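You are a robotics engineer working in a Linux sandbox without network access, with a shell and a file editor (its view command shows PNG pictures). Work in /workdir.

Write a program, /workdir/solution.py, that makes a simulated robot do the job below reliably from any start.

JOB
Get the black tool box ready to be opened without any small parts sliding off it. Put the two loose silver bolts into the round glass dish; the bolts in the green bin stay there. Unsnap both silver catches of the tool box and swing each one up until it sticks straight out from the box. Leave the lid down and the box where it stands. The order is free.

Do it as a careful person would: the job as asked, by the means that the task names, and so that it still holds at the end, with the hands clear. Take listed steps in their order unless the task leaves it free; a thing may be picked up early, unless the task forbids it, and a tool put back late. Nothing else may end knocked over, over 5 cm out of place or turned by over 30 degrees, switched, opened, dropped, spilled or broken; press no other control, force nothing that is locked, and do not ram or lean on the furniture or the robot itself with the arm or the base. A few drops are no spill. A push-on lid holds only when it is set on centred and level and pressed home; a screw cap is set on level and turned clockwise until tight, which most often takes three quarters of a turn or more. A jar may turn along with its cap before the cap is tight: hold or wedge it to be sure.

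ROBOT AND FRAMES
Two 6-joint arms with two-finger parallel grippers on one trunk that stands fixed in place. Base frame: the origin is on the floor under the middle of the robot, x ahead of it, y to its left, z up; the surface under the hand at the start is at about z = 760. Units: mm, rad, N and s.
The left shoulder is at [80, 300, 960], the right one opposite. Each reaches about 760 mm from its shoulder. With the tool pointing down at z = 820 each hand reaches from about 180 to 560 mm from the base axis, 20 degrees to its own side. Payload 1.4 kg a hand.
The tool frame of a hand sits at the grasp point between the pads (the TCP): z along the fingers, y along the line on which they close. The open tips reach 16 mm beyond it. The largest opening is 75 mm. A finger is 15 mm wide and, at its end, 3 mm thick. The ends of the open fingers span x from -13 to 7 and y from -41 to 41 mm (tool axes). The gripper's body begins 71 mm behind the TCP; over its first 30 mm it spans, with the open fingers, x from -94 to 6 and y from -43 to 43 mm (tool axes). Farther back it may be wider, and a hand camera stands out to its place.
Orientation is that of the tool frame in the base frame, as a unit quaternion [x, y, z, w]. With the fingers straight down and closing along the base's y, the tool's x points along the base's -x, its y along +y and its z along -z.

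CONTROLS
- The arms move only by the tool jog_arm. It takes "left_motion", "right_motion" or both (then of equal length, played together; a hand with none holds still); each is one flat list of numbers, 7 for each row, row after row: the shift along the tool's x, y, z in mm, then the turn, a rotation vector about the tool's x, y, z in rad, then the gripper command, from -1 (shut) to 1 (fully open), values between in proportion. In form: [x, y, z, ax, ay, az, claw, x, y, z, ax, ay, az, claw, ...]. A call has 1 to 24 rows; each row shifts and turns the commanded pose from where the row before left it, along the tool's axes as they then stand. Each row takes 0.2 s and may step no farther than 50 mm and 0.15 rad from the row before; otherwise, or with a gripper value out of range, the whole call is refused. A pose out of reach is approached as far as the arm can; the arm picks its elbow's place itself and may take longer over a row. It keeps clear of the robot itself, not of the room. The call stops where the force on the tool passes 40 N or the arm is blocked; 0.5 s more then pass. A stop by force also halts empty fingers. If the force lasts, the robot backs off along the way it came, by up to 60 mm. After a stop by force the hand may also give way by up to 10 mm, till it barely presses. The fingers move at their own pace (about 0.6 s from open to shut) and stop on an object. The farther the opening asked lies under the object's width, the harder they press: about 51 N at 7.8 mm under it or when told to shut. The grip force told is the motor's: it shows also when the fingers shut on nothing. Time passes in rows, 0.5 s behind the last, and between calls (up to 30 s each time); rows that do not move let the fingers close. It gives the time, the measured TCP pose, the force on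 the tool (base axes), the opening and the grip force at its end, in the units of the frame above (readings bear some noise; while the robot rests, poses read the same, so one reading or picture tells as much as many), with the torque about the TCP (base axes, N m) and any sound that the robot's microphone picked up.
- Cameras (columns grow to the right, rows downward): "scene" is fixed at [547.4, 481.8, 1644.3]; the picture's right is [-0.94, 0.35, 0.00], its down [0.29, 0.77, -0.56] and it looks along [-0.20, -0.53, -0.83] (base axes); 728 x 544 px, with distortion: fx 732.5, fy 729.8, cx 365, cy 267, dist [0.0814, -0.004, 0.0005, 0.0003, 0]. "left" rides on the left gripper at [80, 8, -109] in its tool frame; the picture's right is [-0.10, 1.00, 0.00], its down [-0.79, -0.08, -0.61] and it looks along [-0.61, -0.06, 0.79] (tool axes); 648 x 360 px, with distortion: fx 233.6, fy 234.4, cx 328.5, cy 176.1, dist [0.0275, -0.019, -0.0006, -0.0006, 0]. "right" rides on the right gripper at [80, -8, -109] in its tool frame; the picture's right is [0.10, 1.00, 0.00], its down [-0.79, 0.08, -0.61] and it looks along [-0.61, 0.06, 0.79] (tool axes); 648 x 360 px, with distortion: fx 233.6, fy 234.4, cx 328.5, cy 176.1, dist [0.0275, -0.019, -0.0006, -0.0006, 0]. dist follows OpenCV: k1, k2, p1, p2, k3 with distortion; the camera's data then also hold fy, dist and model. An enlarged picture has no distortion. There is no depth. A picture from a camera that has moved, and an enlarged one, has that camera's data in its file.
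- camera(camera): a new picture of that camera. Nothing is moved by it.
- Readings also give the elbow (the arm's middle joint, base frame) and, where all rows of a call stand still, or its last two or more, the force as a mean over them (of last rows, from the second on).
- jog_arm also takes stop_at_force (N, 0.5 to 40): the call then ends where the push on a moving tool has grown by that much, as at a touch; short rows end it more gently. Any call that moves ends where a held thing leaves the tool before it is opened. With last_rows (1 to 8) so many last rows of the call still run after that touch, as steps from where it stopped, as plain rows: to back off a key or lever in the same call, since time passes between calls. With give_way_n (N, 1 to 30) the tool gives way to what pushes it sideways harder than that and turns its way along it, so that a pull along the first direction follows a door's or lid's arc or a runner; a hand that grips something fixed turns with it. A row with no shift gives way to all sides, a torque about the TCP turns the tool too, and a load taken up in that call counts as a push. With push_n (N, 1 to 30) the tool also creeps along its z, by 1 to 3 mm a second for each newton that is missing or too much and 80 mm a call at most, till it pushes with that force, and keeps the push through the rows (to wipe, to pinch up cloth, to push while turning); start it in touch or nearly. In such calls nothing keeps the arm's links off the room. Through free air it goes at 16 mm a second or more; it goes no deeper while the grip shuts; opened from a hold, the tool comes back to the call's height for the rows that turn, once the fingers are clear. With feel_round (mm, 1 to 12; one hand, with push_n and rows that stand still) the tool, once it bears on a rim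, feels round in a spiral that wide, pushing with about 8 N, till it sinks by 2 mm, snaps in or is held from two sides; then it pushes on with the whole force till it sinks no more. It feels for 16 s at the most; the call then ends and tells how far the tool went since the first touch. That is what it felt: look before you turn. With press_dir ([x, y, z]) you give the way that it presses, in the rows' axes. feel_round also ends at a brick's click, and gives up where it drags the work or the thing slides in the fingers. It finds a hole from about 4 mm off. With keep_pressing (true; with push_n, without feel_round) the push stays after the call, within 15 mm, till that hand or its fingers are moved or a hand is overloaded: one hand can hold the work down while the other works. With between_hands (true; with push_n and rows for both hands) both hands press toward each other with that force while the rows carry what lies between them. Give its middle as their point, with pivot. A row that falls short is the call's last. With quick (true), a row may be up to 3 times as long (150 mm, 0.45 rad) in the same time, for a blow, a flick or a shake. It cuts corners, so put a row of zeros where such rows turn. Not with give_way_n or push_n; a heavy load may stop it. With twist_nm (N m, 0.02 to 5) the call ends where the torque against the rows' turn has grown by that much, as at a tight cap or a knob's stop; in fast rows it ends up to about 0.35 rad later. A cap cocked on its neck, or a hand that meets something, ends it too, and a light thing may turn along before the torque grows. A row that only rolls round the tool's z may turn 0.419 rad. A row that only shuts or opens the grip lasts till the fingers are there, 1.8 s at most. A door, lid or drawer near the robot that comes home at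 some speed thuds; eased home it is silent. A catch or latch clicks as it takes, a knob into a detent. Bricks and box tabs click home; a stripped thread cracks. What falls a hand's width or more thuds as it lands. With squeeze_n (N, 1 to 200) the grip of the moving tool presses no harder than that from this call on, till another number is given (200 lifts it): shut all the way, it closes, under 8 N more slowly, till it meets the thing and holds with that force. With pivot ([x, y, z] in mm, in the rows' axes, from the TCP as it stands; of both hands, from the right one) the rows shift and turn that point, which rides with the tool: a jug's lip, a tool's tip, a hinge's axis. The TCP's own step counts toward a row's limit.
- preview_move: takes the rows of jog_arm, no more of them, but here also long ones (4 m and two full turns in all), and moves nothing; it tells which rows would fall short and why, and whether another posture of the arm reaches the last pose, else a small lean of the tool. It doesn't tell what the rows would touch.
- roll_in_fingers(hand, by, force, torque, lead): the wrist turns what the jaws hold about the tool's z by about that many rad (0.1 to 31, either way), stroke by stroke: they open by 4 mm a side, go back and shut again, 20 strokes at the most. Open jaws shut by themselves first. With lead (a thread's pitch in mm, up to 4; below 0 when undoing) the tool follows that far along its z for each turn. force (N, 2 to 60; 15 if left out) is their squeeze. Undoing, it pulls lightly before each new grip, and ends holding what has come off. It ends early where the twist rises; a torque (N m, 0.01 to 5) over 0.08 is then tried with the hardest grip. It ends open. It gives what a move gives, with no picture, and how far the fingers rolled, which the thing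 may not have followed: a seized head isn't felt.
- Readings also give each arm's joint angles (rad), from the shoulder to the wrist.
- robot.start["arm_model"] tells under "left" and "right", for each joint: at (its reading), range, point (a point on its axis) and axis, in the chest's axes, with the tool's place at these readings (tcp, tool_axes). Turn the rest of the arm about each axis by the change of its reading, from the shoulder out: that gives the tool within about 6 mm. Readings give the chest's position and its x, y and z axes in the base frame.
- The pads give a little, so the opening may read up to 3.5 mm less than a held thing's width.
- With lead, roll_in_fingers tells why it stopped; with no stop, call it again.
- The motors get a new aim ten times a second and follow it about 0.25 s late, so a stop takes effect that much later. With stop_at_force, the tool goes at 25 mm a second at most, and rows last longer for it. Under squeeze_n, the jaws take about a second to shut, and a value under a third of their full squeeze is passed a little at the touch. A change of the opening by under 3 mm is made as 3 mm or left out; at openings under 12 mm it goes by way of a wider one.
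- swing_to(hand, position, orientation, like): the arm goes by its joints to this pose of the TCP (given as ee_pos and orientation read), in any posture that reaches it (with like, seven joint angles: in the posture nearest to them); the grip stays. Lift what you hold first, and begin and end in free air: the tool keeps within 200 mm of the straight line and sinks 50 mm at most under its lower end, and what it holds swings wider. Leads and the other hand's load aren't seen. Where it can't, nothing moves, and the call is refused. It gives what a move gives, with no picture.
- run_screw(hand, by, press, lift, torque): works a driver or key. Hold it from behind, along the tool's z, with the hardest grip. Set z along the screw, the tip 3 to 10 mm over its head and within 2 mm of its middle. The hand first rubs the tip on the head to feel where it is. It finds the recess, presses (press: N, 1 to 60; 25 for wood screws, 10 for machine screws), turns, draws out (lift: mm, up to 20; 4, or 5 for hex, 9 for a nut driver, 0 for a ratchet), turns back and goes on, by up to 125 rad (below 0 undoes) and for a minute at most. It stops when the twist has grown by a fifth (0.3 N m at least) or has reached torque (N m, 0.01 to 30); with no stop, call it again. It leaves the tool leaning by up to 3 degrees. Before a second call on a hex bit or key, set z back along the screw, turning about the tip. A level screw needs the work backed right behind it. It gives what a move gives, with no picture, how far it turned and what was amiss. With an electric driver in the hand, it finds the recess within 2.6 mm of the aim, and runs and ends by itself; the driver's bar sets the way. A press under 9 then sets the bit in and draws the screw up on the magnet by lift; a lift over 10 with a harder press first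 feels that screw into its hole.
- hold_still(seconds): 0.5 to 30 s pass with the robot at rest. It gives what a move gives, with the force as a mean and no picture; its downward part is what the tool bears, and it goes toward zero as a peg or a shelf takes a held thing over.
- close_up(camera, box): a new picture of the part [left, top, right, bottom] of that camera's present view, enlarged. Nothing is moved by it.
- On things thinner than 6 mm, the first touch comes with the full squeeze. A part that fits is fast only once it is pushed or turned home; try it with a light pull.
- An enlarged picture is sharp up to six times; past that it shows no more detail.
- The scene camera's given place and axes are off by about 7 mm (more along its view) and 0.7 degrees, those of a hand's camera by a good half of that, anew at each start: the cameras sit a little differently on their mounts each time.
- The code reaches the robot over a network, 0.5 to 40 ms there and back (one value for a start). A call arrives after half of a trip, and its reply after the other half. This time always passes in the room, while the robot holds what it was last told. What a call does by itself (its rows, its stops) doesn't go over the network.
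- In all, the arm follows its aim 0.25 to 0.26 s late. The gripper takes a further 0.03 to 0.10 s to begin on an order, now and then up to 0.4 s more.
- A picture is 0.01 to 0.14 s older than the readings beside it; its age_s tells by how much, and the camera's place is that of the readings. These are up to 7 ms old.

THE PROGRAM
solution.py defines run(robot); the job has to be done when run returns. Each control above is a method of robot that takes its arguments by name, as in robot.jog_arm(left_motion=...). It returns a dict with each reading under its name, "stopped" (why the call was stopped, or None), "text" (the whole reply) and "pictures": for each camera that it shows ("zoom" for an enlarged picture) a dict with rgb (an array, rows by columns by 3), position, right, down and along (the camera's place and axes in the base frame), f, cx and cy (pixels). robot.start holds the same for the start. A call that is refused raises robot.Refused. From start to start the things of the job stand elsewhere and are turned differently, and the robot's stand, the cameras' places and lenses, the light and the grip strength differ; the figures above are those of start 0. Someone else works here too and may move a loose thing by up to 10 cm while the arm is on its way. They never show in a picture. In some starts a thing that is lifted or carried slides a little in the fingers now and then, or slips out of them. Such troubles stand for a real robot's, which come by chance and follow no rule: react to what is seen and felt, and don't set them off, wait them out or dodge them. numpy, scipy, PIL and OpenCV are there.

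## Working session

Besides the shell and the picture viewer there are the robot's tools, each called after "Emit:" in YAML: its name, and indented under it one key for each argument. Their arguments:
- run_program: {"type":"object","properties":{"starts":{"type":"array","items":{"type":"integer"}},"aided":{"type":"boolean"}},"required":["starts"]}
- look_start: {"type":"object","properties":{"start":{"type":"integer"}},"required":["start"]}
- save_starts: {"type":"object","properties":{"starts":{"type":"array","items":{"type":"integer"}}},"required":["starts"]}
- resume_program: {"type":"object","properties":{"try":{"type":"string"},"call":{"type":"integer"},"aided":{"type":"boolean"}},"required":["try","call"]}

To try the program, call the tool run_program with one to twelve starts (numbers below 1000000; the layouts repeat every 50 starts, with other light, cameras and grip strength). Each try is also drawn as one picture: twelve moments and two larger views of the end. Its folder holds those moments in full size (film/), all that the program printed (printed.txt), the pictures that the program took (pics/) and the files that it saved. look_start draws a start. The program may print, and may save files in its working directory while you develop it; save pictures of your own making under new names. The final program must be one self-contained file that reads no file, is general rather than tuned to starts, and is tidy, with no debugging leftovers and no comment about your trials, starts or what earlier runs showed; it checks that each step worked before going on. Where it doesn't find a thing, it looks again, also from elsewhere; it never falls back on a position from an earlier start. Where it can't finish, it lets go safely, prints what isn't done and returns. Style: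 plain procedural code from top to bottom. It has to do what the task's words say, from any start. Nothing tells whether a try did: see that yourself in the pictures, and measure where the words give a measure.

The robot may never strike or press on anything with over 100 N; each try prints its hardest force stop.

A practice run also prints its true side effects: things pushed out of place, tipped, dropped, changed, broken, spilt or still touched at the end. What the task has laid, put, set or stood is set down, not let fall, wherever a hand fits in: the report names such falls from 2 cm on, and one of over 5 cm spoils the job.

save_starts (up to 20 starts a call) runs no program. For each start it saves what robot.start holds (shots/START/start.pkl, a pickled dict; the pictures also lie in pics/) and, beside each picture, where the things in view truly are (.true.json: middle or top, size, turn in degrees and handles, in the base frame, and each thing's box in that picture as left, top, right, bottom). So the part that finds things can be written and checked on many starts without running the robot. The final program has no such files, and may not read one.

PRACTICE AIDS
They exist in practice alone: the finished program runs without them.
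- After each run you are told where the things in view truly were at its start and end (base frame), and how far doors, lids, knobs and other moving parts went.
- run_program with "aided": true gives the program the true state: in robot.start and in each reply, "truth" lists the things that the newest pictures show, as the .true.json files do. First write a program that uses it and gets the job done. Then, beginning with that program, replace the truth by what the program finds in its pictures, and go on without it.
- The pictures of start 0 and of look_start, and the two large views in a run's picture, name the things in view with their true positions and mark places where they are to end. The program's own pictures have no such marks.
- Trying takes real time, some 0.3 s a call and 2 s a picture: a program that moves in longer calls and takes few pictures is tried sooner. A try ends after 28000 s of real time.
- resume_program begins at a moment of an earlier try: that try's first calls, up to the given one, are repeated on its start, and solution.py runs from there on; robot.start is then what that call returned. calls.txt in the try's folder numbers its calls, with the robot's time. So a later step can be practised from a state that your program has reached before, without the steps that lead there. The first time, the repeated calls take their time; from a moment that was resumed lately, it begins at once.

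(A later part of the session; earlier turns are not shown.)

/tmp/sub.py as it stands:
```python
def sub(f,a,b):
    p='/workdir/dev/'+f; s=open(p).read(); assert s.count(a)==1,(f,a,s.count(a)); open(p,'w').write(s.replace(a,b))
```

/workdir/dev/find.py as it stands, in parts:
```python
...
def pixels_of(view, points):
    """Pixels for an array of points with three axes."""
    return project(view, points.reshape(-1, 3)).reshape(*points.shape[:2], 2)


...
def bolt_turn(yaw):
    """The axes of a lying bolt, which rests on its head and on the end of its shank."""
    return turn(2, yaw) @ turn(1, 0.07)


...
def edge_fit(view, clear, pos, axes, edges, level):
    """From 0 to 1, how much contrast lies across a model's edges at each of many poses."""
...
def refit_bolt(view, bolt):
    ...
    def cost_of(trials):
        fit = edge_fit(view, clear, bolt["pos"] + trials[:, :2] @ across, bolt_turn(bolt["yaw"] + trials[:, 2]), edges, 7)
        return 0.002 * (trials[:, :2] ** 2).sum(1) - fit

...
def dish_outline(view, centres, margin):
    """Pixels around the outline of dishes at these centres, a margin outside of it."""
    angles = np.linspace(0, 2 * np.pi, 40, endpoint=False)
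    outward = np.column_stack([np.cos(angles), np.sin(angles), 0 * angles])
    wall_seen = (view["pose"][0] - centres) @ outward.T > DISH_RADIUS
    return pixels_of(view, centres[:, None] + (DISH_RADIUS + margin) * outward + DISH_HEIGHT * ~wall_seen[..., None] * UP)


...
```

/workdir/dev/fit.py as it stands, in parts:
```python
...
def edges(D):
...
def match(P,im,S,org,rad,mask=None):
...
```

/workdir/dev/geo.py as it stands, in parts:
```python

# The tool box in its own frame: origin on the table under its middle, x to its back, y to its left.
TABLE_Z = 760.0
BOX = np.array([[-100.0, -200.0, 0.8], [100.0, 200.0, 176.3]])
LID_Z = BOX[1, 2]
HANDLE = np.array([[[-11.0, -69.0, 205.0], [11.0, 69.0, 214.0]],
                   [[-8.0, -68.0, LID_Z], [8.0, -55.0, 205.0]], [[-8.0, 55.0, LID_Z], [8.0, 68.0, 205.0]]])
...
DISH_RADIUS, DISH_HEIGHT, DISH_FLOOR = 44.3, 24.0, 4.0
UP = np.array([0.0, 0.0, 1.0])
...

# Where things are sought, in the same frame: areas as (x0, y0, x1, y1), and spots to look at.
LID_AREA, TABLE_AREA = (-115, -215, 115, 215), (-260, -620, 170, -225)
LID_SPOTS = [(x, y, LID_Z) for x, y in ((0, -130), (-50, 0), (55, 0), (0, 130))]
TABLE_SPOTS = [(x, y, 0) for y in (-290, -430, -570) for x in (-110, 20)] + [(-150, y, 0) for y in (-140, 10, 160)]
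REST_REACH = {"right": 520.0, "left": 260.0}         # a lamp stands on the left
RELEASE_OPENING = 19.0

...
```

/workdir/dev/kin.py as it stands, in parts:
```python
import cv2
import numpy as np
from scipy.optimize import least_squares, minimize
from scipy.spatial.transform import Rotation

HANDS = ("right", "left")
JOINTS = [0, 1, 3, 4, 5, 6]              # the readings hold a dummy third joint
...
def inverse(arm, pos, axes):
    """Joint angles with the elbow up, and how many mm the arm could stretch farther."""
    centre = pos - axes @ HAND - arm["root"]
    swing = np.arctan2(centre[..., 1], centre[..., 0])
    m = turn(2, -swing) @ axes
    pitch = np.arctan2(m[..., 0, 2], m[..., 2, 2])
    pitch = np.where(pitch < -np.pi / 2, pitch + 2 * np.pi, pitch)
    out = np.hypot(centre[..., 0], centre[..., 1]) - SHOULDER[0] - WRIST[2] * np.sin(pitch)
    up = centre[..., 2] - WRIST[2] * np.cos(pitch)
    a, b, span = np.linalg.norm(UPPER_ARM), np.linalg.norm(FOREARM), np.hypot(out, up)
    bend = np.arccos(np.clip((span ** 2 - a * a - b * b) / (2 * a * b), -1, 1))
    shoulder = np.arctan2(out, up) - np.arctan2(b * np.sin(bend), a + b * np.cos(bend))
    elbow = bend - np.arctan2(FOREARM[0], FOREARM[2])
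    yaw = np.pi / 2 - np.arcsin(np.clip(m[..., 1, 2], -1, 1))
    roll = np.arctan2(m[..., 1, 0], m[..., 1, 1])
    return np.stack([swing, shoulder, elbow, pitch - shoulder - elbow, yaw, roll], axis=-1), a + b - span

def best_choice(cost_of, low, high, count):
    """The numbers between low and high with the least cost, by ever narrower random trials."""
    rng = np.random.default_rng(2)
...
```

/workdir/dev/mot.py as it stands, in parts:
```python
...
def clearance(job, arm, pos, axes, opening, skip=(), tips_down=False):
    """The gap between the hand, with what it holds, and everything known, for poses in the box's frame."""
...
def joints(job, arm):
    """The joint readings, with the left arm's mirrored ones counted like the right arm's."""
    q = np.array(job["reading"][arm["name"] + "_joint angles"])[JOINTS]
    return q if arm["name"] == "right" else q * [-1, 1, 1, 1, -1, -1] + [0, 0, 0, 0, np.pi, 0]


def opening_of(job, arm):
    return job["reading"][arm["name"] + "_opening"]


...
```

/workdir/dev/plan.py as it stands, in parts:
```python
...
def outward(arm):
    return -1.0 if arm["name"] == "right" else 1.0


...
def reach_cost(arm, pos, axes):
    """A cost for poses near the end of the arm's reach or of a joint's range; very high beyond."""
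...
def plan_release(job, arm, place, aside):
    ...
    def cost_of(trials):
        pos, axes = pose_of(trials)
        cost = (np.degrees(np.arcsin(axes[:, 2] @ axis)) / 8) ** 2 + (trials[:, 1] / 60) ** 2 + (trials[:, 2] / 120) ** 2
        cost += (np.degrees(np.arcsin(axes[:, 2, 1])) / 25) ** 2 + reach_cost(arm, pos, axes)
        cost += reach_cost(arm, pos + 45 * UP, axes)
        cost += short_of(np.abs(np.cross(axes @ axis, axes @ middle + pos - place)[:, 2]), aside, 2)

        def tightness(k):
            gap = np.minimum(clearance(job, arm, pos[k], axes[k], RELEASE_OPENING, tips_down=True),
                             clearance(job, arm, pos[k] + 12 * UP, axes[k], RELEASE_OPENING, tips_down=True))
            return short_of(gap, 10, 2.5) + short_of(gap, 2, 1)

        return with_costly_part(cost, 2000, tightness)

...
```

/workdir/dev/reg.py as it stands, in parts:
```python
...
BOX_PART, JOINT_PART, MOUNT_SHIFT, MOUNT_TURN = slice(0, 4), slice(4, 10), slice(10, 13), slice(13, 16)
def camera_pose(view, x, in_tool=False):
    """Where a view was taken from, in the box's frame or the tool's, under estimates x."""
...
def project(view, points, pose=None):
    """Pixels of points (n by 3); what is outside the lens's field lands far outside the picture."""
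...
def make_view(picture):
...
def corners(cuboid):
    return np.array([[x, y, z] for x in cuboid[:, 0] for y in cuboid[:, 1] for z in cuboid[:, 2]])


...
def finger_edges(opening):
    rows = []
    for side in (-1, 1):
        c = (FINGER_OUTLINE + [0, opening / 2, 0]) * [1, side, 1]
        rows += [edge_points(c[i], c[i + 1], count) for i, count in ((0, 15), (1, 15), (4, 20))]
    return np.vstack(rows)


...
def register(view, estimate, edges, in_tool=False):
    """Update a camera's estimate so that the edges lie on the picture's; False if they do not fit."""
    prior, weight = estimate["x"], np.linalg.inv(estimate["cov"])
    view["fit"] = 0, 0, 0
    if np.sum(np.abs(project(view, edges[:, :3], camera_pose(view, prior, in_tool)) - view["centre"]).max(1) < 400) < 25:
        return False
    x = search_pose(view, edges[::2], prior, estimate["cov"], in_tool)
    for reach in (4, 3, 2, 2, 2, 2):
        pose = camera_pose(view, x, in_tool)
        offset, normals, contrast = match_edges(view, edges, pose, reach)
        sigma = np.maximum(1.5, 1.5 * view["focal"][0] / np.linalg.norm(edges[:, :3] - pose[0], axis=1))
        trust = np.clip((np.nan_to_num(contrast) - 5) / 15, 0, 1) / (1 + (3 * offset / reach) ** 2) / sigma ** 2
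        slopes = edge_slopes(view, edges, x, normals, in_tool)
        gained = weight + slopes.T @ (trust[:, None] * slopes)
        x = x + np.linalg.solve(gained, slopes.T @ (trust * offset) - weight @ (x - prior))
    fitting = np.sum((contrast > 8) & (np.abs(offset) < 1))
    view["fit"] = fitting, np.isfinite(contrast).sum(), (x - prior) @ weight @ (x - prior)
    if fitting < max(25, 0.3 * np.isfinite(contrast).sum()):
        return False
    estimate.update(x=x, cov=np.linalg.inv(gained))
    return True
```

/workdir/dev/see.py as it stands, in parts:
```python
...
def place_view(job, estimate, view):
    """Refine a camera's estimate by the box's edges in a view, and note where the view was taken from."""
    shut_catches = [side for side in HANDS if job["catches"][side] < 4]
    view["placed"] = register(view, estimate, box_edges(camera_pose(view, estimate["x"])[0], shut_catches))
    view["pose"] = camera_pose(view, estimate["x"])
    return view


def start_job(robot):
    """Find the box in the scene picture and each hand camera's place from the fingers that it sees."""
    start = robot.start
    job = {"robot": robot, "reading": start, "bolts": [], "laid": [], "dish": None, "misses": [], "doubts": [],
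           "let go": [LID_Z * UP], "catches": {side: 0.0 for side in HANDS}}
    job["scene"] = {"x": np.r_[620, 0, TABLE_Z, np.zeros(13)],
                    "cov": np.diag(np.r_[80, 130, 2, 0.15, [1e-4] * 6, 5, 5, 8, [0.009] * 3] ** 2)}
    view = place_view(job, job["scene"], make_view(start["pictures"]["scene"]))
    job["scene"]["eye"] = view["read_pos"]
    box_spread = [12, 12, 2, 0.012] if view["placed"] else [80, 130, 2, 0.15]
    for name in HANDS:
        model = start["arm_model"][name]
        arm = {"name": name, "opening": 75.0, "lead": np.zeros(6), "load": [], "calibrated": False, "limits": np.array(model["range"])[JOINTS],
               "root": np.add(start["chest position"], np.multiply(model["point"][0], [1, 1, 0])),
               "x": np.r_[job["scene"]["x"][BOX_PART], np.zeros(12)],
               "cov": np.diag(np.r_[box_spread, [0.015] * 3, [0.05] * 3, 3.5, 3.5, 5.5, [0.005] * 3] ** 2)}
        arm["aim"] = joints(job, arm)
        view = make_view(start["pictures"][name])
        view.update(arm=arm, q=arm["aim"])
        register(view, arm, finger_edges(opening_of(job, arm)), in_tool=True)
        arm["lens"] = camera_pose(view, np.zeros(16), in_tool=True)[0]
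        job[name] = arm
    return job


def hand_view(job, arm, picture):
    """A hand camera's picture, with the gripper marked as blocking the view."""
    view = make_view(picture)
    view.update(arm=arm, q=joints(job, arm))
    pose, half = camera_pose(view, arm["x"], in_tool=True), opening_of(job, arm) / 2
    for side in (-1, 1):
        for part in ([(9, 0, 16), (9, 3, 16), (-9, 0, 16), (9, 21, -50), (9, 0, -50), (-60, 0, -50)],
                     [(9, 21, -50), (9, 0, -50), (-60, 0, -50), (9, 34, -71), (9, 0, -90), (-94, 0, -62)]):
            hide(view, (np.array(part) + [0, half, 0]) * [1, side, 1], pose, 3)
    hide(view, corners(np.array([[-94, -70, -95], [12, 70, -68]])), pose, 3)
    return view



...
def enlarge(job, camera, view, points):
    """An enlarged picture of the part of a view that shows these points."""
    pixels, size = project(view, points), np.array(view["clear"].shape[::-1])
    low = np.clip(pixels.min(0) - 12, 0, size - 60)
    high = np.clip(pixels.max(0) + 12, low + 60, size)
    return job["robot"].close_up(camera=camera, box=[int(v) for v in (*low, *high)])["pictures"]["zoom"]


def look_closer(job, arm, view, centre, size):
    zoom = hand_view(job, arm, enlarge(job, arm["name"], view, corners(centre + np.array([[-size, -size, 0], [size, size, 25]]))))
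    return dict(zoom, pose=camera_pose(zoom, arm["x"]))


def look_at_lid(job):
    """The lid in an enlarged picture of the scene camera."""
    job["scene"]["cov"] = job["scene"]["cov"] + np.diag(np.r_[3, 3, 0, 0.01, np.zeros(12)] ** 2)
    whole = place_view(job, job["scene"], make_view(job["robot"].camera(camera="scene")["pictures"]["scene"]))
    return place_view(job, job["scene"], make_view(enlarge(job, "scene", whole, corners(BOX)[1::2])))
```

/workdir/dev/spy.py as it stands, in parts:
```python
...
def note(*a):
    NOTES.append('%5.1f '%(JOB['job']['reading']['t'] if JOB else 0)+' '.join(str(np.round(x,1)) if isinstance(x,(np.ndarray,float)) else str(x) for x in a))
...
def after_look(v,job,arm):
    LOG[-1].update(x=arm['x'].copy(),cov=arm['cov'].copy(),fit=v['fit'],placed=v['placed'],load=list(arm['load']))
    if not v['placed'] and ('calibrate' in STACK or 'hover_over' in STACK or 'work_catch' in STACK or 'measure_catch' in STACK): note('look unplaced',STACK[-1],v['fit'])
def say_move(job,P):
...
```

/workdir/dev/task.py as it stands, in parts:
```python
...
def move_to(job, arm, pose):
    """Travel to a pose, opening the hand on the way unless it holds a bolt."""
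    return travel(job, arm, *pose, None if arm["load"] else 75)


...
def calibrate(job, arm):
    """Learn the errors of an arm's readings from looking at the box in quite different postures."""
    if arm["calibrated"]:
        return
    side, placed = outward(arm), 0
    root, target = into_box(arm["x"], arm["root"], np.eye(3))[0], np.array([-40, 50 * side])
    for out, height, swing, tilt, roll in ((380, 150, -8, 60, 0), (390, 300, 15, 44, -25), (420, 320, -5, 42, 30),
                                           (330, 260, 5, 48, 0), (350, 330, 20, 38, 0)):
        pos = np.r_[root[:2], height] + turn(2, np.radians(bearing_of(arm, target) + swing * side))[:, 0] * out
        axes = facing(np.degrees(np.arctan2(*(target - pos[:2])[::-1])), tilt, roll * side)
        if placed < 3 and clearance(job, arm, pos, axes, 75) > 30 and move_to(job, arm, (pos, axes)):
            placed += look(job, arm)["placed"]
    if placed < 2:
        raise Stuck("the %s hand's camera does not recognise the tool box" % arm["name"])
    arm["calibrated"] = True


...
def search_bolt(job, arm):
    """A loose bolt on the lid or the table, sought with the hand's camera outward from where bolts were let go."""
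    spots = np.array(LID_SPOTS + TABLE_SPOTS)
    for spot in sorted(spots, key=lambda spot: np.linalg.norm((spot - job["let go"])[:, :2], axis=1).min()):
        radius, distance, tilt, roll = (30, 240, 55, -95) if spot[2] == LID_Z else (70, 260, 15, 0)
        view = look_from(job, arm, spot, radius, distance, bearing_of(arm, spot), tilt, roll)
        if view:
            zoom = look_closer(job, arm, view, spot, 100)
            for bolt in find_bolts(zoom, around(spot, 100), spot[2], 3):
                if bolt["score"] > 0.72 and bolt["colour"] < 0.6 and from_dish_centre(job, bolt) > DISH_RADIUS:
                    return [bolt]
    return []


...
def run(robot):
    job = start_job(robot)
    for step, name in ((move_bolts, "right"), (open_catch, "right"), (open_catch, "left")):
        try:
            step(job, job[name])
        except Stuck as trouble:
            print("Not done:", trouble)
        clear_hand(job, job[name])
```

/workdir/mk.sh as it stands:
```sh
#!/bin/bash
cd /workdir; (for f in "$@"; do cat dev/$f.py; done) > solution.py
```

```bash
cd /workdir; python3 - <<'E'
exec(open('/tmp/sub.py').read())
sub('kin.py','''import cv2
import numpy as np
from scipy.optimize import least_squares, minimize
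from scipy.spatial.transform import Rotation

HANDS''','''"""Put the two loose bolts into the glass dish and swing both catches of the tool box straight out.

The arms' readings are some degrees off, so everything is measured against the tool box: each picture is
matched with the box's edges, which tells where the camera, and with it the hand, truly is. Places are in mm
and in the box's frame unless said otherwise.
"""
import cv2
import numpy as np
from scipy.spatial.transform import Rotation

# ---------------------------------------------------------------- the arms
HANDS''')
sub('kin.py','''a + b - span

def best_choice''','''a + b - span


def best_choice''')
sub('geo.py','''

# The tool box in its own frame: origin on the table under its middle, x to its back, y to its left.
TABLE_Z = 760.0
''','''

# ---------------------------------------------------------------- the shapes of things
# The tool box in its own frame: origin on the table under its middle, x to its back, y to its left.
''')
sub('geo.py','''# Where things are sought, in the same frame: areas as (x0, y0, x1, y1), and spots to look at.
''','''# The box is sought on the table ahead of the robot: middle and spread of its x, y, z and yaw in the base frame.
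BOX_SEARCH_MIDDLE, BOX_SEARCH_SPREAD = (620.0, 0.0, 760.0, 0.0), (80.0, 130.0, 2.0, 0.15)

# Where the other things are sought, in the box's frame: areas as (x0, y0, x1, y1), and spots to look at.
''')
sub('geo.py','''REST_REACH = {"right": 520.0, "left": 260.0}         # a lamp stands on the left
''','''
# How far from its shoulder a hand may rest; a lamp stands on the left.
REST_REACH = {"right": 520.0, "left": 260.0}
''')
sub('reg.py','''    view["fit"] = 0, 0, 0
    if np.sum(np.abs(project(view, edges[:, :3], camera_pose(view, prior, in_tool)) - view["centre"]).max(1) < 400) < 25:
''','''    expected = project(view, edges[:, :3], camera_pose(view, prior, in_tool))
    if np.sum(np.abs(expected - view["centre"]).max(1) < 400) < 25:
''')
sub('reg.py','''    view["fit"] = fitting, np.isfinite(contrast).sum(), (x - prior) @ weight @ (x - prior)
''','')
s=open('dev/see.py').read(); a=s.index('def start_job'); b=s.index('def hand_view')
s=s[:a]+'''def scene_view(job):
    picture = job["robot"].camera(camera="scene")["pictures"]["scene"]
    return place_view(job, job["scene"], make_view(picture))


def start_arm(job, name, box_spread):
    """What is known of an arm at first; its camera's place on the hand is found from the fingers that it sees."""
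    start = job["robot"].start
    model = start["arm_model"][name]
    arm = {"name": name, "opening": 75.0, "lead": np.zeros(6), "load": [], "calibrated": False,
           "limits": np.array(model["range"])[JOINTS],
           "root": np.add(start["chest position"], np.multiply(model["point"][0], [1, 1, 0])),
           "x": np.r_[job["scene"]["x"][BOX_PART], np.zeros(12)],
           "cov": np.diag(np.r_[box_spread, [0.015] * 3, [0.05] * 3, 3.5, 3.5, 5.5, [0.005] * 3] ** 2)}
    arm["aim"] = joints(job, arm)
    view = dict(make_view(start["pictures"][name]), arm=arm, q=arm["aim"])
    register(view, arm, finger_edges(opening_of(job, arm)), in_tool=True)
    arm["lens"] = camera_pose(view, np.zeros(16), in_tool=True)[0]
    return arm


def start_job(robot):
    """The record of all that is known; if the scene camera does not find the box, the hands' cameras will seek it."""
    job = {"robot": robot, "reading": robot.start, "bolts": [], "laid": [], "dish": None, "misses": [], "doubts": [],
           "let go": [LID_Z * UP], "catches": {side: 0.0 for side in HANDS}}
    job["scene"] = {"x": np.r_[BOX_SEARCH_MIDDLE, np.zeros(12)],
                    "cov": np.diag(np.r_[BOX_SEARCH_SPREAD, [1e-4] * 6, 5, 5, 8, [0.009] * 3] ** 2)}
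    view = place_view(job, job["scene"], make_view(robot.start["pictures"]["scene"]))
    if not view["placed"]:
        view = scene_view(job)
    job["scene"]["eye"] = view["read_pos"]
    for name in HANDS:
        job[name] = start_arm(job, name, (12, 12, 2, 0.012) if view["placed"] else BOX_SEARCH_SPREAD)
    return job


'''+s[b:]
open('dev/see.py','w').write(s)
sub('see.py','''    return view



def look(''','''    return view


def look(''')
sub('see.py','''    zoom = hand_view(job, arm, enlarge(job, arm["name"], view, corners(centre + np.array([[-size, -size, 0], [size, size, 25]]))))
''','''    """A square of the lid or the table in an enlarged picture of a hand's camera."""
    space = centre + np.array([[-size, -size, 0], [size, size, 25]])
    zoom = hand_view(job, arm, enlarge(job, arm["name"], view, corners(space)))
''')
sub('see.py','''    whole = place_view(job, job["scene"], make_view(job["robot"].camera(camera="scene")["pictures"]["scene"]))
    return place_view(job, job["scene"], make_view(enlarge(job, "scene", whole, corners(BOX)[1::2])))''','''    return place_view(job, job["scene"], make_view(enlarge(job, "scene", scene_view(job), corners(BOX)[1::2])))''')
sub('find.py','''        fit = edge_fit(view, clear, bolt["pos"] + trials[:, :2] @ across, bolt_turn(bolt["yaw"] + trials[:, 2]), edges, 7)
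        return 0.002 * (trials[:, :2] ** 2).sum(1) - fit''','''        pos, axes = bolt["pos"] + trials[:, :2] @ across, bolt_turn(bolt["yaw"] + trials[:, 2])
        return 0.002 * (trials[:, :2] ** 2).sum(1) - edge_fit(view, clear, pos, axes, edges, 7)''')
sub('find.py','''    outward = np.column_stack([np.cos(angles), np.sin(angles), 0 * angles])
    wall_seen = (view["pose"][0] - centres) @ outward.T > DISH_RADIUS
    return pixels_of(view, centres[:, None] + (DISH_RADIUS + margin) * outward + DISH_HEIGHT * ~wall_seen[..., None] * UP)''','''    ring = np.column_stack([np.cos(angles), np.sin(angles), 0 * angles])
    wall_seen = (view["pose"][0] - centres) @ ring.T > DISH_RADIUS
    return pixels_of(view, centres[:, None] + (DISH_RADIUS + margin) * ring + DISH_HEIGHT * ~wall_seen[..., None] * UP)''')
sub('plan.py','''        cost = (np.degrees(np.arcsin(axes[:, 2] @ axis)) / 8) ** 2 + (trials[:, 1] / 60) ** 2 + (trials[:, 2] / 120) ** 2
        cost += (np.degrees(np.arcsin(axes[:, 2, 1])) / 25) ** 2 + reach_cost(arm, pos, axes)
        cost += reach_cost(arm, pos + 45 * UP, axes)
''','''        cost = (np.degrees(np.arcsin(axes[:, 2] @ axis)) / 8) ** 2 + (np.degrees(np.arcsin(axes[:, 2, 1])) / 25) ** 2
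        cost += (trials[:, 1] / 60) ** 2 + (trials[:, 2] / 120) ** 2
        cost += reach_cost(arm, pos, axes) + reach_cost(arm, pos + 45 * UP, axes)
''')
sub('task.py','''    """A loose bolt on the lid or the table, sought with the hand's camera outward from where bolts were let go."""
    spots = np.array(LID_SPOTS + TABLE_SPOTS)
    for spot in sorted(spots, key=lambda spot: np.linalg.norm((spot - job["let go"])[:, :2], axis=1).min()):
''','''    """A loose bolt, sought with the hand's camera on the lid, then on the table outward from where one was let go."""
    let_go = np.array(job["let go"])
    for spot in LID_SPOTS + sorted(TABLE_SPOTS, key=lambda spot: np.linalg.norm((spot - let_go)[:, :2], axis=1).min()):
''')
sub('task.py','''        if placed < 3 and clearance(job, arm, pos, axes, 75) > 30 and move_to(job, arm, (pos, axes)):
''','''        # As long as the box has not been found, the hand stays higher than the box is.
        safe = clearance(job, arm, pos, axes, 75) > 30 and (arm["cov"][0, 0] < 20 ** 2 or height > HANDLE.max() + 40)
        if placed < 3 and safe and move_to(job, arm, (pos, axes)):
''')
sub('task.py','''        except Stuck as trouble:''','''        except (Stuck, robot.Refused) as trouble:''')
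sub('spy.py',"fit=v['fit'],","")
sub('spy.py',",STACK[-1],v['fit'])",",STACK[-1])")
E
cat > dev/e17.py <<'E'
# experiment: the scene camera never recognises the box
_pv=place_view
def place_view(job,estimate,view):
    if 'q' in view: return _pv(job,estimate,view)
    view['placed']=False; view['pose']=camera_pose(view,estimate['x']); return view
_cal=calibrate
def calibrate(job,arm):
    try: _cal(job,arm)
    finally: note('cal',arm['name'],arm['x'][:4],np.sqrt(np.diag(arm['cov']))[:4])
E
./mk.sh kin geo reg mot see find plan task dbg spy e17; python3 -c "import solution"; grep -n "^def\|^$" dev/geo.py | head -3; tail -c 200 dev/kin.py | cat -A | tail -4
```

```text
1:
16:
20:
        trials = np.vstack([best, np.clip(trials + rng.normal(0, spread, trials.shape) * (high - low), low, high)])$
    return best[0], costs.min()$
$
$Traceback (most recent call last):
  File "<stdin>", line 25, in <module>
  File "<string>", line 2, in sub
AssertionError: ('geo.py', '\n\n# The tool box in its own frame: origin on the table under its middle, x to its back, y to its left.\nTABLE_Z = 760.0\n', 0)
```

Emit:
run_program:
  starts: [6003,6017]
  aided: true

```text
start 6003: the program ran to its end; ended at 424 s after 309 calls; force stops 0; side effects: none; picture: runs/038_start6003/film.png
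truly, at the start (base frame, mm): bolt middle [736.0, -3.0, 945.0], turned -58.0 degrees; glass dish middle [688.0, -425.0, 772.0], turned 51.0 degrees; bolt middle [612.0, 12.0, 945.0], turned -96.0 degrees; right tool box catch middle [569.0, -112.0, 870.0], turned to -0.0 degrees (shut 0.0, open 100.0); left tool box catch middle [569.0, 112.0, 870.0], turned to -0.0 degrees (shut 0.0, open 100.0); debug probe middle [778.0, -354.0, 764.0], turned -90.0 degrees; tool box lid middle [679.0, 0.0, 925.0], turned to -0.0 degrees (shut 0.0, open 105.0); tool box middle [675.0, 0.0, 820.0], turned -90.0 degrees
truly, at the end (base frame, mm): bolt middle [685.0, -442.0, 773.0], turned -28.0 degrees; glass dish middle [688.0, -425.0, 772.0], turned 51.0 degrees; bolt middle [692.0, -415.0, 773.0], turned 145.0 degrees; right tool box catch middle [549.0, -112.0, 906.0], turned to 90.1 degrees (shut 0.0, open 100.0); left tool box catch middle [549.0, 112.0, 906.0], turned to 90.7 degrees (shut 0.0, open 100.0)
truly, parts that move: right tool box catch turns from 0 (shut) to 100 (open) degrees: -0 at the start, -0 to 90.5 on the way, 90.1 at the end; left tool box catch turns from 0 (shut) to 100 (open) degrees: -0 at the start, -0 to 90.7 on the way, 90.7 at the end; tool box lid turns from 0 (shut) to 105 (open) degrees: -0 at the start, -0 to -0 on the way, -0 at the end; lamp shade turns from 0 (shut) to 40 (open) degrees: 0 at the start, 0 to 0 on the way, 0 at the end; tweezer leg turns from 0 (shut) to 4 (open) degrees: 0 at the start, 0 to 0 on the way, 0 at the end

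start 6017: the program ran to its end; ended at 280 s after 211 calls; force stops 0; side effects: none; picture: runs/038_start6017/film.png
truly, at the start (base frame, mm): bolt middle [595.0, -20.0, 945.0], turned 112.0 degrees; glass dish middle [451.0, -268.0, 772.0], turned 110.0 degrees; bolt middle [494.0, 30.0, 945.0], turned -96.0 degrees; right tool box catch middle [469.0, -12.0, 870.0], turned to -0.0 degrees (shut 0.0, open 100.0); left tool box catch middle [469.0, 212.0, 870.0], turned to -0.0 degrees (shut 0.0, open 100.0); debug probe middle [678.0, -254.0, 764.0], turned -90.0 degrees; tool box lid middle [579.0, 100.0, 925.0], turned to -0.0 degrees (shut 0.0, open 105.0); tool box middle [575.0, 100.0, 820.0], turned -90.0 degrees; cream debug wire middle [736.0, -169.0, 782.0]; green debug wire middle [740.0, -172.0, 785.0]; blue debug wire middle [739.0, -170.0, 780.0]; purple debug wire middle [742.0, -172.0, 778.0]; red power plug middle [780.0, -345.0, 764.0], turned -90.0 degrees; flux brush middle [669.0, -560.0, 766.0], turned -90.0 degrees; orange jumper wire middle [759.0, -99.0, 849.0]; pink jumper wire middle [779.0, -73.0, 859.0]
truly, at the end (base frame, mm): bolt middle [445.0, -253.0, 773.0], turned 26.0 degrees; glass dish middle [451.0, -268.0, 772.0], turned 110.0 degrees; bolt middle [452.0, -279.0, 773.0], turned -156.0 degrees; right tool box catch middle [449.0, -13.0, 905.0], turned to 87.8 degrees (shut 0.0, open 100.0); left tool box catch middle [448.0, 211.0, 906.0], turned to 90.8 degrees (shut 0.0, open 100.0); tool box lid middle [579.0, 100.0, 925.0], turned to -0.0 degrees (shut 0.0, open 105.0); tool box middle [575.0, 100.0, 820.0], turned -90.0 degrees
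truly, parts that move: right tool box catch turns from 0 (shut) to 100 (open) degrees: -0 at the start, -0 to 88.1 on the way, 87.8 at the end; left tool box catch turns from 0 (shut) to 100 (open) degrees: -0 at the start, -0 to 90.8 on the way, 90.8 at the end; tool box lid turns from 0 (shut) to 105 (open) degrees: -0 at the start, -0 to -0 on the way, -0 at the end; lamp shade turns from 0 (shut) to 40 (open) degrees: 0 at the start, 0 to 0 on the way, 0 at the end
```

```bash
cd /workdir; ./nt.sh 038 | cut -c1-900; python3 - <<'E'
exec(open('/tmp/sub.py').read())
sub('geo.py','''
# The tool box in its own frame: origin on the table under its middle, x to its back, y to its left.
TABLE_Z = 760.0
''','''# ---------------------------------------------------------------- the shapes of things
# The tool box in its own frame: origin on the table under its middle, x to its back, y to its left.
''')
sub('geo.py','''# Where things are sought, in the same frame: areas as (x0, y0, x1, y1), and spots to look at.
''','''# The box is sought on the table ahead of the robot: middle and spread of its x, y, z and yaw in the base frame.
BOX_SEARCH_MIDDLE, BOX_SEARCH_SPREAD = (620.0, 0.0, 760.0, 0.0), (80.0, 130.0, 2.0, 0.15)

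# Where the other things are sought, in the box's frame: areas as (x0, y0, x1, y1), and spots to look at.
''')
sub('geo.py','''REST_REACH = {"right": 520.0, "left": 260.0}         # a lamp stands on the left
''','''
# How far from its shoulder a hand may rest; a lamp stands on the left.
REST_REACH = {"right": 520.0, "left": 260.0}
''')
sub('reg.py','''    view["fit"] = 0, 0, 0
    if np.sum(np.abs(project(view, edges[:, :3], camera_pose(view, prior, in_tool)) - view["centre"]).max(1) < 400) < 25:
''','''    expected = project(view, edges[:, :3], camera_pose(view, prior, in_tool))
    if np.sum(np.abs(expected - view["centre"]).max(1) < 400) < 25:
''')
sub('reg.py','''    view["fit"] = fitting, np.isfinite(contrast).sum(), (x - prior) @ weight @ (x - prior)
''','')
s=open('dev/see.py').read(); a=s.index('def start_job'); b=s.index('def hand_view')
s=s[:a]+'''def scene_view(job):
    picture = job["robot"].camera(camera="scene")["pictures"]["scene"]
    return place_view(job, job["scene"], make_view(picture))


def start_arm(job, name, box_spread):
    """What is known of an arm at first; its camera's place on the hand is found from the fingers that it sees."""
    start = job["robot"].start
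    model = start["arm_model"][name]
    arm = {"name": name, "opening": 75.0, "lead": np.zeros(6), "load": [], "calibrated": False,
           "limits": np.array(model["range"])[JOINTS],
           "root": np.add(start["chest position"], np.multiply(model["point"][0], [1, 1, 0])),
           "x": np.r_[job["scene"]["x"][BOX_PART], np.zeros(12)],
           "cov": np.diag(np.r_[box_spread, [0.015] * 3, [0.05] * 3, 3.5, 3.5, 5.5, [0.005] * 3] ** 2)}
    arm["aim"] = joints(job, arm)
    view = dict(make_view(start["pictures"][name]), arm=arm, q=arm["aim"])
    register(view, arm, finger_edges(opening_of(job, arm)), in_tool=True)
    arm["lens"] = camera_pose(view, np.zeros(16), in_tool=True)[0]
    return arm


def start_job(robot):
    """The record of all that is known; if the scene camera does not find the box, the hands' cameras will seek it."""
    job = {"robot": robot, "reading": robot.start, "bolts": [], "laid": [], "dish": None, "misses": [], "doubts": [],
           "let go": [LID_Z * UP], "catches": {side: 0.0 for side in HANDS}}
    job["scene"] = {"x": np.r_[BOX_SEARCH_MIDDLE, np.zeros(12)],
                    "cov": np.diag(np.r_[BOX_SEARCH_SPREAD, [1e-4] * 6, 5, 5, 8, [0.009] * 3] ** 2)}
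    view = place_view(job, job["scene"], make_view(robot.start["pictures"]["scene"]))
    if not view["placed"]:
        view = scene_view(job)
    job["scene"]["eye"] = view["read_pos"]
    for name in HANDS:
        job[name] = start_arm(job, name, (12, 12, 2, 0.012) if view["placed"] else BOX_SEARCH_SPREAD)
    return job


'''+s[b:]
open('dev/see.py','w').write(s)
sub('see.py','''    return view



def look(''','''    return view


def look(''')
sub('see.py','''    zoom = hand_view(job, arm, enlarge(job, arm["name"], view, corners(centre + np.array([[-size, -size, 0], [size, size, 25]]))))
''','''    """A square of the lid or the table in an enlarged picture of a hand's camera."""
    space = centre + np.array([[-size, -size, 0], [size, size, 25]])
    zoom = hand_view(job, arm, enlarge(job, arm["name"], view, corners(space)))
''')
sub('see.py','''    whole = place_view(job, job["scene"], make_view(job["robot"].camera(camera="scene")["pictures"]["scene"]))
    return place_view(job, job["scene"], make_view(enlarge(job, "scene", whole, corners(BOX)[1::2])))''','''    return place_view(job, job["scene"], make_view(enlarge(job, "scene", scene_view(job), corners(BOX)[1::2])))''')
sub('find.py','''        fit = edge_fit(view, clear, bolt["pos"] + trials[:, :2] @ across, bolt_turn(bolt["yaw"] + trials[:, 2]), edges, 7)
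        return 0.002 * (trials[:, :2] ** 2).sum(1) - fit''','''        pos, axes = bolt["pos"] + trials[:, :2] @ across, bolt_turn(bolt["yaw"] + trials[:, 2])
        return 0.002 * (trials[:, :2] ** 2).sum(1) - edge_fit(view, clear, pos, axes, edges, 7)''')
sub('find.py','''    outward = np.column_stack([np.cos(angles), np.sin(angles), 0 * angles])
    wall_seen = (view["pose"][0] - centres) @ outward.T > DISH_RADIUS
    return pixels_of(view, centres[:, None] + (DISH_RADIUS + margin) * outward + DISH_HEIGHT * ~wall_seen[..., None] * UP)''','''    ring = np.column_stack([np.cos(angles), np.sin(angles), 0 * angles])
    wall_seen = (view["pose"][0] - centres) @ ring.T > DISH_RADIUS
    return pixels_of(view, centres[:, None] + (DISH_RADIUS + margin) * ring + DISH_HEIGHT * ~wall_seen[..., None] * UP)''')
sub('plan.py','''        cost = (np.degrees(np.arcsin(axes[:, 2] @ axis)) / 8) ** 2 + (trials[:, 1] / 60) ** 2 + (trials[:, 2] / 120) ** 2
        cost += (np.degrees(np.arcsin(axes[:, 2, 1])) / 25) ** 2 + reach_cost(arm, pos, axes)
        cost += reach_cost(arm, pos + 45 * UP, axes)
''','''        cost = (np.degrees(np.arcsin(axes[:, 2] @ axis)) / 8) ** 2 + (np.degrees(np.arcsin(axes[:, 2, 1])) / 25) ** 2
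        cost += (trials[:, 1] / 60) ** 2 + (trials[:, 2] / 120) ** 2
        cost += reach_cost(arm, pos, axes) + reach_cost(arm, pos + 45 * UP, axes)
''')
sub('task.py','''    """A loose bolt on the lid or the table, sought with the hand's camera outward from where bolts were let go."""
    spots = np.array(LID_SPOTS + TABLE_SPOTS)
    for spot in sorted(spots, key=lambda spot: np.linalg.norm((spot - job["let go"])[:, :2], axis=1).min()):
''','''    """A loose bolt, sought with the hand's camera on the lid, then on the table outward from where one was let go."""
    let_go = np.array(job["let go"])
    for spot in LID_SPOTS + sorted(TABLE_SPOTS, key=lambda spot: np.linalg.norm((spot - let_go)[:, :2], axis=1).min()):
''')
sub('task.py','''        if placed < 3 and clearance(job, arm, pos, axes, 75) > 30 and move_to(job, arm, (pos, axes)):
''','''        # As long as the box has not been found, the hand stays higher than the box is.
        safe = clearance(job, arm, pos, axes, 75) > 30 and (arm["cov"][0, 0] < 20 ** 2 or height > HANDLE.max() + 40)
        if placed < 3 and safe and move_to(job, arm, (pos, axes)):
''')
sub('task.py','''        except Stuck as trouble:''','''        except (Stuck, robot.Refused) as trouble:''')
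sub('spy.py',"fit=v['fit'],","")
sub('spy.py',",STACK[-1],v['fit'])",",STACK[-1])")
print('ok')
E
./mk.sh kin geo reg mot see find plan task; python3 -c "import solution"; awk 'length>120{print FNR": "length": "$0}' solution.py; python3 - <<'E'
import re
L=open('/workdir/solution.py').read().split('\n')
for i,l in enumerate(L):
    if re.match(r'(def |class |# ------)',l):
        k=0
        while L[i-1-k]=='' : k+=1
        if k!=2 and not L[i-1].startswith('# ---'): print(i+1,k,l)
E
```

```text
== runs/038_start6003 
   < 11.1 cal right [676.7   3.8 760.4   0. ] [4.9 9.5 1.4 0. ]> < 18.7 SCENE unplaced> L(0.93,0.65,0.52) C() C() C() C() S(1.09,0.51) Prc0.8 f0.87 T D[-0.2 -0.4 1.5] C(1.07) < 88.6 SCENE unplaced> L(0.64,0.51,0.48) C(1.07) C(1.00) C(1.01) C(1.00) S(1.02,0.82) S(0.52) S(1.10) RAKEdrc8.0 f0.68 <163.7 SCENE unplaced> L(0.64,0.53,0.52) C(1.08) C(1.01) C(1.01) C(0.96) S(1.02,0.80) S() S(0.67) S() S(1.19) RAKErrc5.0 unpl:hover f0.77 <235.7 SCENE unplaced> L(1.11,0.64,0.51) C(1.07) C(1.01) C(1.02) C(0.94) S(0.99,0.81) S() S() S() S(1.07) Prc1.2 f0.82 T D[-1.3 0.2 -0.7] C(1.10,0.97) <323.1 cal right [674.1   2.2 762.4  -0. ] [4.9 9.7 1.  0. ]> r0/0.98 r32/0.99 r91/0.65 <379.8 cal left [670.   -0.5 759.9  -0. ] [4.9 9.4 1.4 0. ]> l0/0.99 l32/0.99 l89/0.60
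== runs/038_start6017 
   <  6.7 travel False calibrate> <  9.3 cal right [577.2 103.1 761.5   0. ] [6.6 8.5 1.3 0. ]> < 16.8 SCENE unplaced> L(0.83,0.80,0.63) C(0.32) C(0.32) C(0.28) C() S(0.94) Prc0.3 f0.77 T D[-0.2 0.1 -2.3] C(1.11,0.31) < 85.6 SCENE unplaced> L(0.81,0.80,0.64) C(1.11,0.29) C(1.07,0.34) C(1.06) C(0.92) S() S(1.11,0.38,0.32) S() S(0.87,0.41) S(1.17) Prc1.5 f0.86 T D[-0.8 -0.2 -2.2] C(1.09,0.97,0.37) <179.5 cal right [575.1 103.7 762.2   0. ] [6.4 8.1 0.9 0. ]> r0/0.99 r32/0.99 r88/0.69 <227.6 travel False calibrate> <234.4 cal left [590.6  93.  758.9  -0. ] [3.5 8.2 1.3 0. ]> l0/0.98 l33/0.99 l89/0.63
ok
11 1 # ---------------------------------------------------------------- the arms
127 1 # ---------------------------------------------------------------- cameras
```

```bash
cd /workdir; python3 - <<'E'
exec(open('/tmp/sub.py').read())
sub('reg.py','# ---------------------------------------------------------------- cameras','\n# ---------------------------------------------------------------- cameras')
E
./mk.sh kin geo reg mot see find plan task dbg spy; python3 -c "import solution"; cp -r dev /tmp/dev_bak7
```

```text
(no output)
```

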